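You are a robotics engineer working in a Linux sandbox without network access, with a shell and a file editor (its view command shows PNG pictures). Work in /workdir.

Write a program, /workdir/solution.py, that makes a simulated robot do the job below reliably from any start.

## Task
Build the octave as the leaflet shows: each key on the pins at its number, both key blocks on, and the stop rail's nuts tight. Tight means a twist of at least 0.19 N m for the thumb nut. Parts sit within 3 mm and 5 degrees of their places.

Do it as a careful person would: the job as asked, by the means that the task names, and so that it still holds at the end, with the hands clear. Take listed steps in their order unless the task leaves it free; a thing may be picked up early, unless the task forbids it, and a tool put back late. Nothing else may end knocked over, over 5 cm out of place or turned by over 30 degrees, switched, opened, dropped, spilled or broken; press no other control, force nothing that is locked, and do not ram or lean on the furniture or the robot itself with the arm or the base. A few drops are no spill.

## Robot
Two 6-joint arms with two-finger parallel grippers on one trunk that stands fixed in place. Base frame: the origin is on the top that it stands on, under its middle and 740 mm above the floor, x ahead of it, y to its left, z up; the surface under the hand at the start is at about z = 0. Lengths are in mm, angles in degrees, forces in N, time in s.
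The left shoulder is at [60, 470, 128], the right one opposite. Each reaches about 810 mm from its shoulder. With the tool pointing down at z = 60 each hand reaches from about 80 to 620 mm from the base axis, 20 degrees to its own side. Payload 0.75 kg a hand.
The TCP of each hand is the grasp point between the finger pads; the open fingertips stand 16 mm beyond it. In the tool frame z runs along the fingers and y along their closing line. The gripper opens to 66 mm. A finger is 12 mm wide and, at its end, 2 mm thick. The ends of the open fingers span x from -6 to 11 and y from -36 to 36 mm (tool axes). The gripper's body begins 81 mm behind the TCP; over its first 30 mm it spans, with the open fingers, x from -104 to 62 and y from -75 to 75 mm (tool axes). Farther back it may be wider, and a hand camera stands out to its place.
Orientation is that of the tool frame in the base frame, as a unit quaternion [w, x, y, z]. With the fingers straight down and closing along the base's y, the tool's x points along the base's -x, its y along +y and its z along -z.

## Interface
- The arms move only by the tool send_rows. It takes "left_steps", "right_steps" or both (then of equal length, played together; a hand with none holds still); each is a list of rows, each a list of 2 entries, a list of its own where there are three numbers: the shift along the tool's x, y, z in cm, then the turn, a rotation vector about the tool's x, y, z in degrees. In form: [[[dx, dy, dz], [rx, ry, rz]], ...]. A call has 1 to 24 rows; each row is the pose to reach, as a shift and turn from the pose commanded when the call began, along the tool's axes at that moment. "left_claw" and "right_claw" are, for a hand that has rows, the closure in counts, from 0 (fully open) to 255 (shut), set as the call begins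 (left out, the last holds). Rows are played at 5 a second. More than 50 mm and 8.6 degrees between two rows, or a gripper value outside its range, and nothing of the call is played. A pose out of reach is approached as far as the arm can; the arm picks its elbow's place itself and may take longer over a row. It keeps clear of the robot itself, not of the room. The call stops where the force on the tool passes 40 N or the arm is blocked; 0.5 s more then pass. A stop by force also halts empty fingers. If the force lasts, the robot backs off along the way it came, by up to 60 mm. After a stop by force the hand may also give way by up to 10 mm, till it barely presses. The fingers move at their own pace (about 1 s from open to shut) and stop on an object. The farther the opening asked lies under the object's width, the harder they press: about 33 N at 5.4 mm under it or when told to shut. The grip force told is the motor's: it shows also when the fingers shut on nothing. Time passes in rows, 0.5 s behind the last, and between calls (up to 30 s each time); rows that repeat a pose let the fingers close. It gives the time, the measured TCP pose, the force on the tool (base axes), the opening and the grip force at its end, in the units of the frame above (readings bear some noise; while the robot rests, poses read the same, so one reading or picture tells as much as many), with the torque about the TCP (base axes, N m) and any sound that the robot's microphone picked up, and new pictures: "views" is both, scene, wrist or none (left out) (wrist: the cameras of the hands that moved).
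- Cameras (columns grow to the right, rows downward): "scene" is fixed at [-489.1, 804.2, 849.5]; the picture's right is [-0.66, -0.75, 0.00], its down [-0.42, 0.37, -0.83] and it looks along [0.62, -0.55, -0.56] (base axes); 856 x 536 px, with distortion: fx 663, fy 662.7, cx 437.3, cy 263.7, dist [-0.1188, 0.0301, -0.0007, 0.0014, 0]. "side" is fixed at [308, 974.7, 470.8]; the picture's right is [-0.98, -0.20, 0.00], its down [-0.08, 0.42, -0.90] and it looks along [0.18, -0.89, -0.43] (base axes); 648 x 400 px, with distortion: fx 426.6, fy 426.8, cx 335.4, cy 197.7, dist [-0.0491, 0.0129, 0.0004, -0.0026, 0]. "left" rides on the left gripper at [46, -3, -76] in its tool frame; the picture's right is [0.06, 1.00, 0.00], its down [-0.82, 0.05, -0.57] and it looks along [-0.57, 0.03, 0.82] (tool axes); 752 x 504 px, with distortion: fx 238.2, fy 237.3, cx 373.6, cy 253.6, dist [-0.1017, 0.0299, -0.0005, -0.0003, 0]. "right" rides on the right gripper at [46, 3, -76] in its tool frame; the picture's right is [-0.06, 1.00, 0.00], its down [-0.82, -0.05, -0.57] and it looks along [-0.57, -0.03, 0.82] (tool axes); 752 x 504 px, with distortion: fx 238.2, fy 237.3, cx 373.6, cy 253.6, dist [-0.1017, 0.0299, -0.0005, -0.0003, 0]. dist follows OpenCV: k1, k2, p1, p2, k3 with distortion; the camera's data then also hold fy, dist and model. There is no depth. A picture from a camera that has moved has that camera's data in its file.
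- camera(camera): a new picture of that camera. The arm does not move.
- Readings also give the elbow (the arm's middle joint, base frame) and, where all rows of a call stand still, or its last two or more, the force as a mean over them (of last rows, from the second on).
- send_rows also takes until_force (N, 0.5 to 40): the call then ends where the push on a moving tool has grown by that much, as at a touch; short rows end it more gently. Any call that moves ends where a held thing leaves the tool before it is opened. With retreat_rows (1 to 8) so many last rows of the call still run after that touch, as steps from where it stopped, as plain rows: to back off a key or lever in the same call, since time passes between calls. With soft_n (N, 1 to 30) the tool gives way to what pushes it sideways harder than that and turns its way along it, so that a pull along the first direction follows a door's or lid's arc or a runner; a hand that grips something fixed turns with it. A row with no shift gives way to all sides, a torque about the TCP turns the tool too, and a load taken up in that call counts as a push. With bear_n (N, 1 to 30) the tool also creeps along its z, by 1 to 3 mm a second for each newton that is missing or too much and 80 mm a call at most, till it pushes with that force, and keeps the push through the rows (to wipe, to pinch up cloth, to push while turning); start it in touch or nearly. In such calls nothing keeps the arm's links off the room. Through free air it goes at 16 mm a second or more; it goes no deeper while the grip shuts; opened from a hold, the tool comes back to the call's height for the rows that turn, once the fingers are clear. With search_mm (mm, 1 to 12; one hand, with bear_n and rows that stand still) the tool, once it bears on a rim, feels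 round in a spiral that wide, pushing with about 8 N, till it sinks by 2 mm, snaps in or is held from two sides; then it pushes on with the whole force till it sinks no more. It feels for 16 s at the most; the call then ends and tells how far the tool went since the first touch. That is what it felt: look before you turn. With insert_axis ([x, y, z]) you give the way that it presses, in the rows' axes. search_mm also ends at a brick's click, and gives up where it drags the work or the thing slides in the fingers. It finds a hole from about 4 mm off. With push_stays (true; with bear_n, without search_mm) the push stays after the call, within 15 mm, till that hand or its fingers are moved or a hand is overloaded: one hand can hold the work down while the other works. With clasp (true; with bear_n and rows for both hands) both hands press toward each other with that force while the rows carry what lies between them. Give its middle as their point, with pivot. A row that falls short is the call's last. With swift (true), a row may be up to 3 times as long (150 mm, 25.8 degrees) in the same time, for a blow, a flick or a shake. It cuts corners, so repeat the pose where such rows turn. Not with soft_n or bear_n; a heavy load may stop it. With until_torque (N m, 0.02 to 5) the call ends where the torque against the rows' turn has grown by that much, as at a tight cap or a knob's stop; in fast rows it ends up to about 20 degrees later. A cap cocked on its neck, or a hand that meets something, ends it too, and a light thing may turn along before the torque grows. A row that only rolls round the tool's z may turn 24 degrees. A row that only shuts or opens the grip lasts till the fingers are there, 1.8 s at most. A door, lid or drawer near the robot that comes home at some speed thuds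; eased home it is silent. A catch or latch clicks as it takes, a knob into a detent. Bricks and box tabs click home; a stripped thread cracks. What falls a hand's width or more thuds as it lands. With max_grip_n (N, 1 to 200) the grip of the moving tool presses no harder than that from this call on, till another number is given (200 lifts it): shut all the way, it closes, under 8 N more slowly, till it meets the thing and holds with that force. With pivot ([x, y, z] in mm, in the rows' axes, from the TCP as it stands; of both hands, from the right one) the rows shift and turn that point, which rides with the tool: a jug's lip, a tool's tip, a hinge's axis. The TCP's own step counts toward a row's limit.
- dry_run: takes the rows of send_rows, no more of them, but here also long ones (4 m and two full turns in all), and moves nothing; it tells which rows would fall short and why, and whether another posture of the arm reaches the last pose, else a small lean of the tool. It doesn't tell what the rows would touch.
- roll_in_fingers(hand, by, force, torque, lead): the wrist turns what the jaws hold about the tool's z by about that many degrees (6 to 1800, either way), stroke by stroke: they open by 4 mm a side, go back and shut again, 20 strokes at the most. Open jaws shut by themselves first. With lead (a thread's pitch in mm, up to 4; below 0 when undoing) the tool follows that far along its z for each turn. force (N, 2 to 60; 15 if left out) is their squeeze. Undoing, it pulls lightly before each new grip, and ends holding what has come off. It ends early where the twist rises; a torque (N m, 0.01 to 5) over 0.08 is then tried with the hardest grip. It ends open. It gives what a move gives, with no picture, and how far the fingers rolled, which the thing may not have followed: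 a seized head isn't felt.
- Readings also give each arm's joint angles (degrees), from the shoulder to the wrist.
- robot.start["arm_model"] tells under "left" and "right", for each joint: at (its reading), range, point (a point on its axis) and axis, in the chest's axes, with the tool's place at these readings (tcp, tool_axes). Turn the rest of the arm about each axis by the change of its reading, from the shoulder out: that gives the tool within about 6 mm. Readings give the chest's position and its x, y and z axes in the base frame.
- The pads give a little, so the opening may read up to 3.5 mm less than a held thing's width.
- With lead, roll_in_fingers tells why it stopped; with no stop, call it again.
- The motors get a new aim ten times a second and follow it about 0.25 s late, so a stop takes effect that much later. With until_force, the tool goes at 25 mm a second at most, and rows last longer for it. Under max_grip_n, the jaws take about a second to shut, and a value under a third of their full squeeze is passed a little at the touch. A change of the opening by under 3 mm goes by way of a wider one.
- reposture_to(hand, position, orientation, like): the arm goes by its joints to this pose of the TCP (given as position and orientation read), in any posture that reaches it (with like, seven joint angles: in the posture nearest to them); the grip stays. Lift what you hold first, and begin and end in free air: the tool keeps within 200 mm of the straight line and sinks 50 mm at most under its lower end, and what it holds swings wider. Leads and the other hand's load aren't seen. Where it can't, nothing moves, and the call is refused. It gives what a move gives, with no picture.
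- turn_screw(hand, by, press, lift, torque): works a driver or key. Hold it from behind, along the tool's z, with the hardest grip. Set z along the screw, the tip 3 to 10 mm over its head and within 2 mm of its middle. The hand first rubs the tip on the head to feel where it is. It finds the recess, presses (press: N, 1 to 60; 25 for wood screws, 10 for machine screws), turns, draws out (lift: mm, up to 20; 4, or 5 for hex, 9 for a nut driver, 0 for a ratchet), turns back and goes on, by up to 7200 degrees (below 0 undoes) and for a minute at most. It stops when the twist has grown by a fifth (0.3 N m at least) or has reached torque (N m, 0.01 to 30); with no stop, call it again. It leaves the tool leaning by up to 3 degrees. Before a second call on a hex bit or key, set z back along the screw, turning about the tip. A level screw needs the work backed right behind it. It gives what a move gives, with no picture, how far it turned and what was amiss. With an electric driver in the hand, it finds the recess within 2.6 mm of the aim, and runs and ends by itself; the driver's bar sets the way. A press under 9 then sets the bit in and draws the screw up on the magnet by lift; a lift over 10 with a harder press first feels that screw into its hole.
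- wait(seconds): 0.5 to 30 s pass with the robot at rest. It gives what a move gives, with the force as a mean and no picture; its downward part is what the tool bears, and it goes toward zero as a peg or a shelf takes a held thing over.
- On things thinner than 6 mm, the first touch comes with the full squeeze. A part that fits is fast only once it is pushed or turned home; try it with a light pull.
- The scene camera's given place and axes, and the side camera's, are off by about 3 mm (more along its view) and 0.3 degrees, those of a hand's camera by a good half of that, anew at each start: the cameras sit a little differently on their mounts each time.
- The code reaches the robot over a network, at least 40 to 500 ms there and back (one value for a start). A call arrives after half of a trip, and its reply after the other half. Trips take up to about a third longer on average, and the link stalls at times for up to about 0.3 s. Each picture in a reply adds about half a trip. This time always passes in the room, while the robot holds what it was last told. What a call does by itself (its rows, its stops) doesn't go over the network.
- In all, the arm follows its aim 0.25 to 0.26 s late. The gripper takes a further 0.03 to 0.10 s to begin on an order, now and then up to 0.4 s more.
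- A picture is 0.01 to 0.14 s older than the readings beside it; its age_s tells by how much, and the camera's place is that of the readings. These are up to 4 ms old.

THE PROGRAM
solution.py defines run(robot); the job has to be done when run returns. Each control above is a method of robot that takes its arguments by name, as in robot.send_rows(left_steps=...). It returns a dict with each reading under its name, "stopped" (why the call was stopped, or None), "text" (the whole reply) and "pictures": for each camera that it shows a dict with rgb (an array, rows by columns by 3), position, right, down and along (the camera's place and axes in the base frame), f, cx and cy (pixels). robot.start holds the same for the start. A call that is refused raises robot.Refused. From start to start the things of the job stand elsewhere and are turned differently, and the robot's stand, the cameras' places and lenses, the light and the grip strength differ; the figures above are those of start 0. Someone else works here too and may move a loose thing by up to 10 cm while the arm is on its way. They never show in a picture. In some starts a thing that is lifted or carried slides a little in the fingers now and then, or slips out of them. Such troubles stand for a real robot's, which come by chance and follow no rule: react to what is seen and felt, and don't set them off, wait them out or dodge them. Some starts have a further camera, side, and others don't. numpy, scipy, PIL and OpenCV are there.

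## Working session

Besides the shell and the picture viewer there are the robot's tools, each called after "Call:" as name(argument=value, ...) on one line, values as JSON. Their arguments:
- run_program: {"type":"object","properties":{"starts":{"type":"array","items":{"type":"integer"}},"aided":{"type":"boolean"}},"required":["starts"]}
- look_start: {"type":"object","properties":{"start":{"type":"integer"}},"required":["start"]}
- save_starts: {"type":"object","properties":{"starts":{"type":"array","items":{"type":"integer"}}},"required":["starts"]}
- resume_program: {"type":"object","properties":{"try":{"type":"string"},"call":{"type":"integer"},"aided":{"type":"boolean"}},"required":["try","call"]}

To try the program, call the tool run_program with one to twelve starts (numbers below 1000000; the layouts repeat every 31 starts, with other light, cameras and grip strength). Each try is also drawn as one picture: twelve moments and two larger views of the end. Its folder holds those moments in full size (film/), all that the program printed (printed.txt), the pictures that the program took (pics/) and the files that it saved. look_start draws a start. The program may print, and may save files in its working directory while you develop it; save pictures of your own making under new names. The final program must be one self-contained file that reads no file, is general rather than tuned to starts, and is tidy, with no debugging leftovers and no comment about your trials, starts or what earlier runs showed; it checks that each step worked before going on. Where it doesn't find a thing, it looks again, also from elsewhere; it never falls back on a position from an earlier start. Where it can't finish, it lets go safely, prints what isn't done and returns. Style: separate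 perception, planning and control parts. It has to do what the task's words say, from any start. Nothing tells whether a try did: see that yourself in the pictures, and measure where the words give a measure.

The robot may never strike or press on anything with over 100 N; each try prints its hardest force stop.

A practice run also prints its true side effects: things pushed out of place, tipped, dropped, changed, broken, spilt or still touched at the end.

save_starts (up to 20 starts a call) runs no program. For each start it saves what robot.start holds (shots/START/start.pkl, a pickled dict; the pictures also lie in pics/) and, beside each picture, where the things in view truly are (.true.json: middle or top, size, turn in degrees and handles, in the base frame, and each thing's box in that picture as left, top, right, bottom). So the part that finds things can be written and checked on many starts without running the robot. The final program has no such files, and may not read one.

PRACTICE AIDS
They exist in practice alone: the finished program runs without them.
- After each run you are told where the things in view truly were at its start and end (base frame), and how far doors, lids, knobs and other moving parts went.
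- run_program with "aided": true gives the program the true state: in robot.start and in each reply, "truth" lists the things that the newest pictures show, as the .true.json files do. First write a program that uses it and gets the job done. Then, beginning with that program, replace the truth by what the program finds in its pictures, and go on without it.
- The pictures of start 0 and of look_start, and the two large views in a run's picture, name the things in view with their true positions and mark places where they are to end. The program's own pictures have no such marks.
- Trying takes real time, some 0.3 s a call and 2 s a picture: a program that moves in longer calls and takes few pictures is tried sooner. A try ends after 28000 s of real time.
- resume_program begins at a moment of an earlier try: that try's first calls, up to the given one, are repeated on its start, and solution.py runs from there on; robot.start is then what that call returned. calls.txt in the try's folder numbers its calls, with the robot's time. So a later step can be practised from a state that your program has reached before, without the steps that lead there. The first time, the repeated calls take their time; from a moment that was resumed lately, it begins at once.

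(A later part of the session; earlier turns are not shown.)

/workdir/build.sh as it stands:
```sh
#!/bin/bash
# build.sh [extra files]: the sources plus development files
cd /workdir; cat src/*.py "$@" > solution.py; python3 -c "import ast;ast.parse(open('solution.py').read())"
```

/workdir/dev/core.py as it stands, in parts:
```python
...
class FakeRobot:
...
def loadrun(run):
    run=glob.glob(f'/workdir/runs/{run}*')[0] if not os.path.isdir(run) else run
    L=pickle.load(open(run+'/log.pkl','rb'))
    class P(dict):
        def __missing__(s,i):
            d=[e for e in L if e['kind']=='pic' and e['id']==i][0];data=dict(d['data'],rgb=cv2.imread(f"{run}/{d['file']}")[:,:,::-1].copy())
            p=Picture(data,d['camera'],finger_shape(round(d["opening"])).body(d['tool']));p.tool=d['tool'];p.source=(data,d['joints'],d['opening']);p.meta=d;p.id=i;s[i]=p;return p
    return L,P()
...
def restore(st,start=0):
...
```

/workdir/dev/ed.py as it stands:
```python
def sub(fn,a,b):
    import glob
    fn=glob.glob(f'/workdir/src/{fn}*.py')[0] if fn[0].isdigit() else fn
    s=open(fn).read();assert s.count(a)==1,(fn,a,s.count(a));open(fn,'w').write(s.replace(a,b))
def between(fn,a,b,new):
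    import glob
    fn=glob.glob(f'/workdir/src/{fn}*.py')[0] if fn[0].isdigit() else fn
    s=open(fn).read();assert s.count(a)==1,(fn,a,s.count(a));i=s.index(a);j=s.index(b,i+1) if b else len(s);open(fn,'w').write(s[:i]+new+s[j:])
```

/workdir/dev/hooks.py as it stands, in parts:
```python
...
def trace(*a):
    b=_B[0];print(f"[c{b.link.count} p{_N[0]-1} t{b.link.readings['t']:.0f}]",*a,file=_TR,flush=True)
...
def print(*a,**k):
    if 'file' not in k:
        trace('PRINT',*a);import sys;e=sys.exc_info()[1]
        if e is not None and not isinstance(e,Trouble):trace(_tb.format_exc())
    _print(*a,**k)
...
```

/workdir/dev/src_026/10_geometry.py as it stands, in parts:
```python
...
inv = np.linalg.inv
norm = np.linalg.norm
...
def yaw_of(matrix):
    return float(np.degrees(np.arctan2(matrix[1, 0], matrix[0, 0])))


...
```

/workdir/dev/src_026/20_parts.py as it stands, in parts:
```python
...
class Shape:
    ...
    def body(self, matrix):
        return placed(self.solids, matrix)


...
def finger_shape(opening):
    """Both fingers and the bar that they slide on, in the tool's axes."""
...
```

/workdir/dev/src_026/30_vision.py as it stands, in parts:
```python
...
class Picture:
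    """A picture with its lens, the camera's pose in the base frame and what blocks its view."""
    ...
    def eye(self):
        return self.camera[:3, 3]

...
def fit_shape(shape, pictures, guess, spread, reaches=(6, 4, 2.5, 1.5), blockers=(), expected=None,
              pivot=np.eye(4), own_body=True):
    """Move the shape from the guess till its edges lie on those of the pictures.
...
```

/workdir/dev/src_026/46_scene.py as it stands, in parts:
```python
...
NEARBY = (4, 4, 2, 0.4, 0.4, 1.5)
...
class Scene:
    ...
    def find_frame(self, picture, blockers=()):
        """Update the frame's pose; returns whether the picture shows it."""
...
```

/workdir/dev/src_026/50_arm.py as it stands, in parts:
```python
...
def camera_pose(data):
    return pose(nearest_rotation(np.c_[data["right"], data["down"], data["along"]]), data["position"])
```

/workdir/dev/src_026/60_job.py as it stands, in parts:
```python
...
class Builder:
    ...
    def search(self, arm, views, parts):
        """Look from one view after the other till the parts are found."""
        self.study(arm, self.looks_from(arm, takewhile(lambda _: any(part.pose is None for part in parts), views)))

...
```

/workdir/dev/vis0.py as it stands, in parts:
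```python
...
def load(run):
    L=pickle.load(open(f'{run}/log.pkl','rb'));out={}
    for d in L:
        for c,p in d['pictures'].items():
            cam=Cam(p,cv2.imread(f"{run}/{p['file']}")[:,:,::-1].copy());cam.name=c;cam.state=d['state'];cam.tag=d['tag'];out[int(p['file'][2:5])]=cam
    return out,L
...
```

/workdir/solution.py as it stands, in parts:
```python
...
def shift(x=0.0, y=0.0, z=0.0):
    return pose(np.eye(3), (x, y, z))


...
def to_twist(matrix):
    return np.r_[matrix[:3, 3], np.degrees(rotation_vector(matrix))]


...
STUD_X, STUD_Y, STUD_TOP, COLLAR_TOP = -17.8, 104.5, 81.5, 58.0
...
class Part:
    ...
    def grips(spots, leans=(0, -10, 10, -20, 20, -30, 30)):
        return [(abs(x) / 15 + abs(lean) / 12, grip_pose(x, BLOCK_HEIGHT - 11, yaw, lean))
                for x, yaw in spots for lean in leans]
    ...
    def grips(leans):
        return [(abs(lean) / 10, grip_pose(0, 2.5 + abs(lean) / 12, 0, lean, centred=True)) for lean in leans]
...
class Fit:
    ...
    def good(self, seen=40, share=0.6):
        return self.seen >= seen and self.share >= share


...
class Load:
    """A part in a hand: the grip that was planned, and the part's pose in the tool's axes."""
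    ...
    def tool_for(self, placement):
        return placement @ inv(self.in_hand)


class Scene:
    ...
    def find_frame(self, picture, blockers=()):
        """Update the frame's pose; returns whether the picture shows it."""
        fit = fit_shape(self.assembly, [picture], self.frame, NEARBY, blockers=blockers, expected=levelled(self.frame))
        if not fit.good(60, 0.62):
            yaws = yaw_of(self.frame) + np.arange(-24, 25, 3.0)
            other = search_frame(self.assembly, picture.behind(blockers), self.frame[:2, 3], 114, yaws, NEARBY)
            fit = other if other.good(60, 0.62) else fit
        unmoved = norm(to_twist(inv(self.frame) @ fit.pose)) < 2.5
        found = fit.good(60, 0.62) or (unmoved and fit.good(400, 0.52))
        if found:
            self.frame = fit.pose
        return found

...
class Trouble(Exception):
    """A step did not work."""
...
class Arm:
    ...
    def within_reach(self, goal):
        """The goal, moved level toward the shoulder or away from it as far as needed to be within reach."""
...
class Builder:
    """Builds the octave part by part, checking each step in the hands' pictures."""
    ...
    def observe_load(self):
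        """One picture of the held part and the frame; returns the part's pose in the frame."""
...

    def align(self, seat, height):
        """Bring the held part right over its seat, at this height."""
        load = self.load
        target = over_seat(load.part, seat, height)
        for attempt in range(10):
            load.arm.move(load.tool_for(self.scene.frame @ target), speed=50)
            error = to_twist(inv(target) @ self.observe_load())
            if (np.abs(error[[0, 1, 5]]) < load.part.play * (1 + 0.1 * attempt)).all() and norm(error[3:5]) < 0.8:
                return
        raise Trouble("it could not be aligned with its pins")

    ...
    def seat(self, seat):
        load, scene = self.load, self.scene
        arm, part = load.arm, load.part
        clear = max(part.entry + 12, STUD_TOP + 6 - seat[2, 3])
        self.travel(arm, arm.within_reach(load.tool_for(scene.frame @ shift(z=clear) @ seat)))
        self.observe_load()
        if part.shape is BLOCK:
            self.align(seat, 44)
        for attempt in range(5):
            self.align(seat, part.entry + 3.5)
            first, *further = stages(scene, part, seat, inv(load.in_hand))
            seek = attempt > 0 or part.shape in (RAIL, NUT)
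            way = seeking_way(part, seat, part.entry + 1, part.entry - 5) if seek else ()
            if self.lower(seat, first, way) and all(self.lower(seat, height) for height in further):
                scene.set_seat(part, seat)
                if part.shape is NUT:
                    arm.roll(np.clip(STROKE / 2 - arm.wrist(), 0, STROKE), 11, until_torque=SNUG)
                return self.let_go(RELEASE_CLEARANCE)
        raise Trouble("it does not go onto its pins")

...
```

View /workdir/v/a.png

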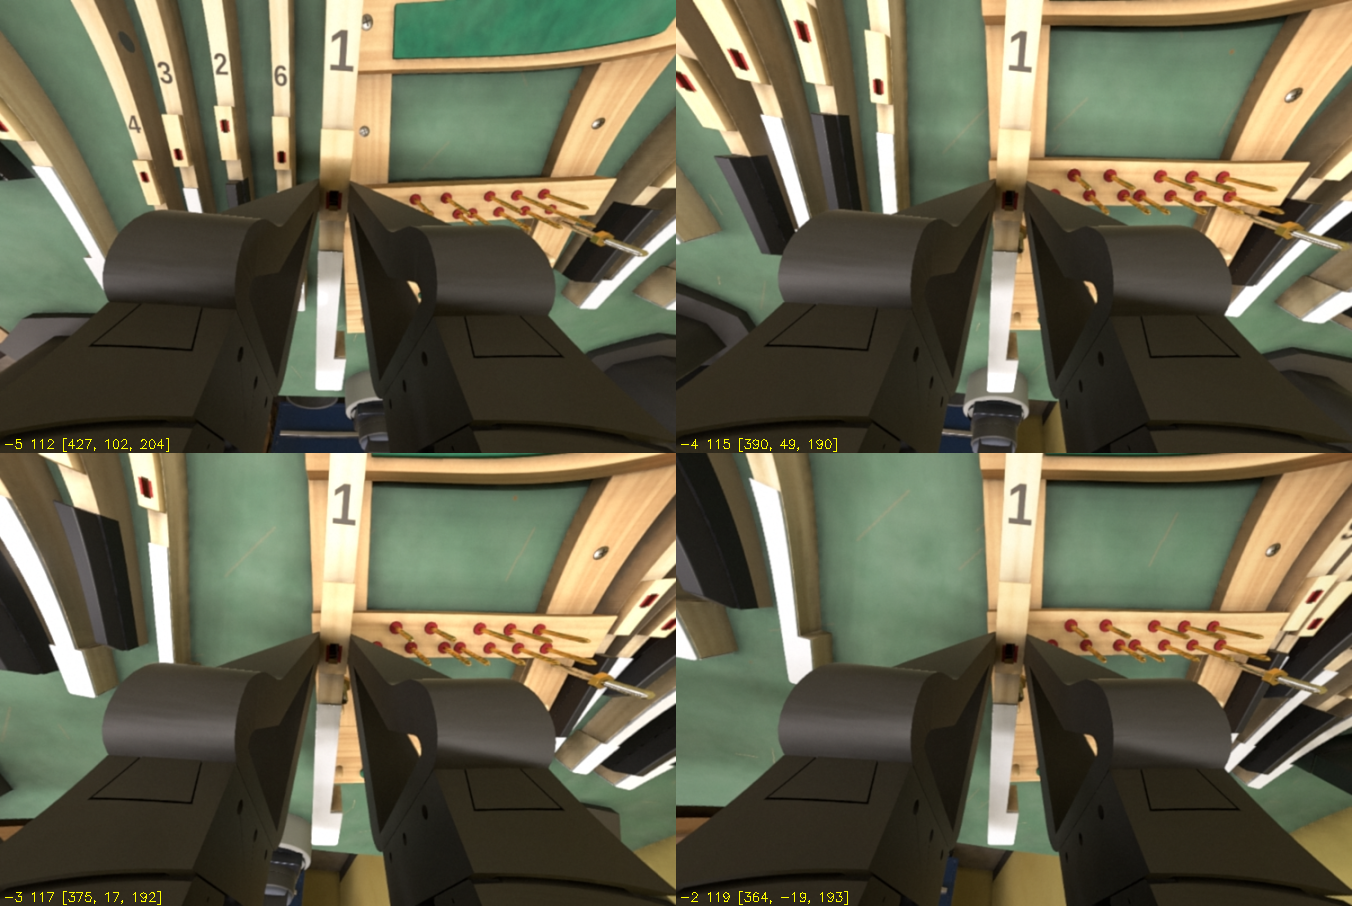

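```bash
cd /workdir/dev && cat > f1.py <<'E'
from core import *
import json
def pic(n,op=66):
    j=json.load(open(f'/workdir/runs/026_start192/pics/{n}_left.json'))
    d=dict(FakeRobot(0).start['pictures']['left']);d.update(j);d['rgb']=cv2.imread(f'/workdir/runs/026_start192/pics/{n}_left.png')[:,:,::-1].copy()
    cam=camera_pose(d);A=arms[0];tool=cam@inv(A.given_mount)
    return Picture(d,cam,finger_shape(op).body(tool))
L,P=loadrun('025_start161');S,arms=restore(P[30].meta['state']);F=S.frame
d=lambda T:(T[:3,3].round(0).tolist(),round(yaw_of(T),1))
print('frame',d(F))
for n,op in (('094',66),('096',66),('098',66),('101',66),('112',13),('115',13),('117',13),('119',13)):
    p=pic(n,op);S.frame=F if n<'115' else S.frame
    seen=fit_shape(S.assembly,[p],S.frame,NEARBY).seen
    print(n,p.eye.round(),'dist',round(norm(p.eye[:2]-F[:2,3])),'seen',seen,S.find_frame(p),d(S.frame))
E
timeout 100 python3 f1.py; cd ..; python3 - <<'E'
import glob,re,numpy as np
first,later=[],[]
for f in glob.glob('runs/02[35]_*/trace.txt'):
    new=True
    for l in open(f):
        if 'grasped' in l:new=True
        m=re.search(r' rel \[([^\]]*)\]',l)
        if m:
            v=np.array(m[1].split(),float);(first if new else later).append(np.hypot(*v[:2]));new=False
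for a in(first,later):print(len(a),np.percentile(a,[50,99]).round(1),np.sort(a)[-6:].round(1))
E
grep -n "def within_reach" -A14 src/50_arm.py
```

```text
frame ([354.0, -48.0, 0.0], 5.3)
094 [336. 168. 278.] dist 217 seen 0 False ([354.0, -48.0, 0.0], 5.3)
096 [338. 234. 278.] dist 283 seen 0 False ([354.0, -48.0, 0.0], 5.3)
098 [342. 303. 278.] dist 351 seen 0 False ([354.0, -48.0, 0.0], 5.3)
101 [381. 262. 220.] dist 312 seen 0 False ([354.0, -48.0, 0.0], 5.3)
112 [427. 102. 204.] dist 167 seen 415 False ([354.0, -48.0, 0.0], 5.3)
115 [390.  49. 190.] dist 104 seen 549 True ([355.0, -75.0, 2.0], 14.8)
117 [375.  17. 192.] dist 69 seen 575 True ([350.0, -109.0, 1.0], 18.9)
119 [364. -19. 193.] dist 31 seen 540 True ([349.0, -146.0, -0.0], 22.7)
386 [1.3 6.1] [ 5.6  5.9  7.1  8.3  9.2 18.2]
1856 [0.7 3. ] [3.9 4.  4.  4.2 4.2 4.7]
215:    def within_reach(self, goal):
216-        """The goal, moved level toward the shoulder or away from it as far as needed to be within reach."""
217-        out = apply(goal, self.kinematics.wrist) - self.kinematics.shoulder
218-        excess = norm(out[:2]) - np.sqrt((STRETCH_LIMIT - 2) ** 2 - out[2] ** 2)
219-        if excess > 0:
220-            return shift(*(-excess * unit(out[:2]))) @ goal
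221-        for push in range(0, 300, 10):
222-            moved = shift(*(push * unit(out[:2]))) @ goal
223-            joints = self.kinematics.solve(moved)
224-            if joints is not None and self._room(joints) > 18:
225-                return moved
226-        return goal
227-
228-    def move(self, *goals, speed=160.0, opening=None, contact=False, settle=True, **options):
229-        """Go through the goals. With settle, the joints are left at rest in the middle of their
```

```bash
cd /workdir && python3 - <<'E'
exec(open('dev/ed.py').read())
sub('46','''        if not fit.good(60, 0.62):
            yaws''','''        if fit.seen >= 120 and not fit.good(60, 0.62):
            yaws''')
sub('60','''        clear = max(part.entry + 12, STUD_TOP + 6 - seat[2, 3])
        self.travel(arm, arm.within_reach(load.tool_for(scene.frame @ shift(z=clear) @ seat)))
        self.observe_load()
''','''        self.approach(seat)
''')
sub('60','''    def align(self, seat, height):
''','''    def approach(self, seat):
        """Carry the held part over its seat, high enough to clear the pins and studs."""
        load = self.load
        target = shift(z=max(load.part.entry + 12, STUD_TOP + 6 - seat[2, 3])) @ seat
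        for _ in range(3):
            self.travel(load.arm, load.arm.within_reach(load.tool_for(self.scene.frame @ target)))
            if norm((self.observe_load() - target)[:2, 3]) < 10:
                return

    def align(self, seat, height):
''')
sub('60','''            error = to_twist(inv(target) @ self.observe_load())
            if (np.abs''','''            error = to_twist(inv(target) @ self.observe_load())
            if norm(error[:2]) > 12:
                raise Trouble("the frame has moved")
            if (np.abs''')
E
./build.sh && python3 dev/names.py && diff dev/sol_026.py solution.py; cd dev; cat > f2.py <<'E'
from core import *
import types,re,glob
L,P=loadrun('025_start161');S,arms=restore(P[30].meta['state']);true=S.frame;part=S.parts[0];arm=arms[0]
b=Builder.__new__(Builder);b.scene=S;grip=part.grips[0][1];b.load=Load(arm,part,grip,inv(grip));state={}
def travel(a,goal):state['tool']=goal;print('  travel to',(inv(true@part.seats[0])@goal@b.load.in_hand)[:3,3].round(1))
def observe():S.frame=true;return inv(true)@state['tool']@b.load.in_hand
b.travel,b.observe_load=travel,observe
for off in((0,0),(45,70)):
    print(off);S.frame=shift(*off)@true;b.approach(part.seats[0])
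print('least frame samples while placing',min(int(m) for f in glob.glob('/workdir/runs/02[35]_*/trace.txt') for m in re.findall(r' rel .*frame True (\d+)/',open(f).read())))
E
timeout 60 python3 f2.py
```

```text
undefined set()
unused []
unknown attrs set()
duplicates []
1571c1571
<         if not fit.good(60, 0.62):
---
>         if fit.seen >= 120 and not fit.good(60, 0.62):
2773a2774,2782
>     def approach(self, seat):
>         """Carry the held part over its seat, high enough to clear the pins and studs."""
>         load = self.load
>         target = shift(z=max(load.part.entry + 12, STUD_TOP + 6 - seat[2, 3])) @ seat
>         for _ in range(3):
>             self.travel(load.arm, load.arm.within_reach(load.tool_for(self.scene.frame @ target)))
>             if norm((self.observe_load() - target)[:2, 3]) < 10:
>                 return
> 
2780a2790,2791
>             if norm(error[:2]) > 12:
>                 raise Trouble("the frame has moved")
2798,2800c2809
<         clear = max(part.entry + 12, STUD_TOP + 6 - seat[2, 3])
<         self.travel(arm, arm.within_reach(load.tool_for(scene.frame @ shift(z=clear) @ seat)))
<         self.observe_load()
---
>         self.approach(seat)
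(0, 0)
  travel to [-0.  -0.  56.5]
(45, 70)
  travel to [51.2 65.6 56.5]
  travel to [-0.  -0.  56.5]
least frame samples while placing 261
```

Call:
run_program(starts=[223])

```text
start 223: the program ran to its end; ended at 1750 s after 719 calls; force stops 0; side effects: none; picture: runs/027_start223/film.png
truly, at the start (base frame, mm): octave frame middle [356.0, -47.0, 41.0], turned -84.0 degrees; loose natural key middle [385.0, 126.0, 19.0], turned -90.0 degrees; loose sharp key middle [417.0, 174.0, 19.0], turned -90.0 degrees; loose natural key middle [385.0, 217.0, 19.0], turned -90.0 degrees; loose sharp key middle [375.0, 253.0, 19.0], turned -89.0 degrees; loose natural key middle [331.0, 299.0, 19.0], turned -92.0 degrees; loose natural key middle [399.0, 349.0, 19.0], turned -90.0 degrees; loose sharp key middle [414.0, -213.0, 19.0], turned -90.0 degrees; loose natural key middle [394.0, -252.0, 19.0], turned -89.0 degrees; loose sharp key middle [479.0, -292.0, 19.0], turned -92.0 degrees; loose natural key middle [403.0, -345.0, 19.0], turned -88.0 degrees; loose sharp key middle [391.0, -388.0, 19.0], turned -89.0 degrees; loose natural key middle [393.0, -426.0, 19.0], turned -91.0 degrees; key block middle [432.0, 422.0, 24.0], turned 98.0 degrees; key block middle [330.0, -531.0, 24.0], turned 43.0 degrees; key stop rail middle [657.0, 426.0, 6.0], turned 109.0 degrees
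truly, at the end (base frame, mm): octave frame middle [355.0, -47.0, 41.0], turned -84.0 degrees; loose natural key middle [344.0, -48.0, 50.0], turned -84.0 degrees; loose sharp key middle [364.0, 15.0, 50.0], turned -84.0 degrees; loose natural key middle [339.0, -2.0, 50.0], turned -84.0 degrees; loose sharp key middle [366.0, -13.0, 50.0], turned -84.0 degrees; loose natural key middle [337.0, 21.0, 50.0], turned -84.0 degrees; loose natural key middle [341.0, -25.0, 50.0], turned -84.0 degrees; loose sharp key middle [373.0, -81.0, 50.0], turned -84.0 degrees; loose natural key middle [352.0, -119.0, 50.0], turned -84.0 degrees; loose sharp key middle [371.0, -54.0, 50.0], turned -84.0 degrees; loose natural key middle [349.0, -95.0, 50.0], turned -84.0 degrees; loose sharp key middle [376.0, -108.0, 50.0], turned -84.0 degrees; loose natural key middle [347.0, -72.0, 50.0], turned -84.0 degrees; key block middle [242.0, 46.0, 42.0], turned -84.0 degrees; key block middle [263.0, -162.0, 42.0], turned -84.0 degrees; key stop rail middle [338.0, -50.0, 64.0], turned 96.0 degrees
right key block: it is not where it was seen
stop rail: the frame is not in sight
stop rail: it is not where it was seen
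stop rail: it is not where it was seen
stop rail: it is out of reach
stop rail: it is not where it was seen
stop rail: it is not where it was seen
The right thumb nut is turned to 0.3 N m.
The left thumb nut is turned to 0.3 N m.
The octave is built.
```

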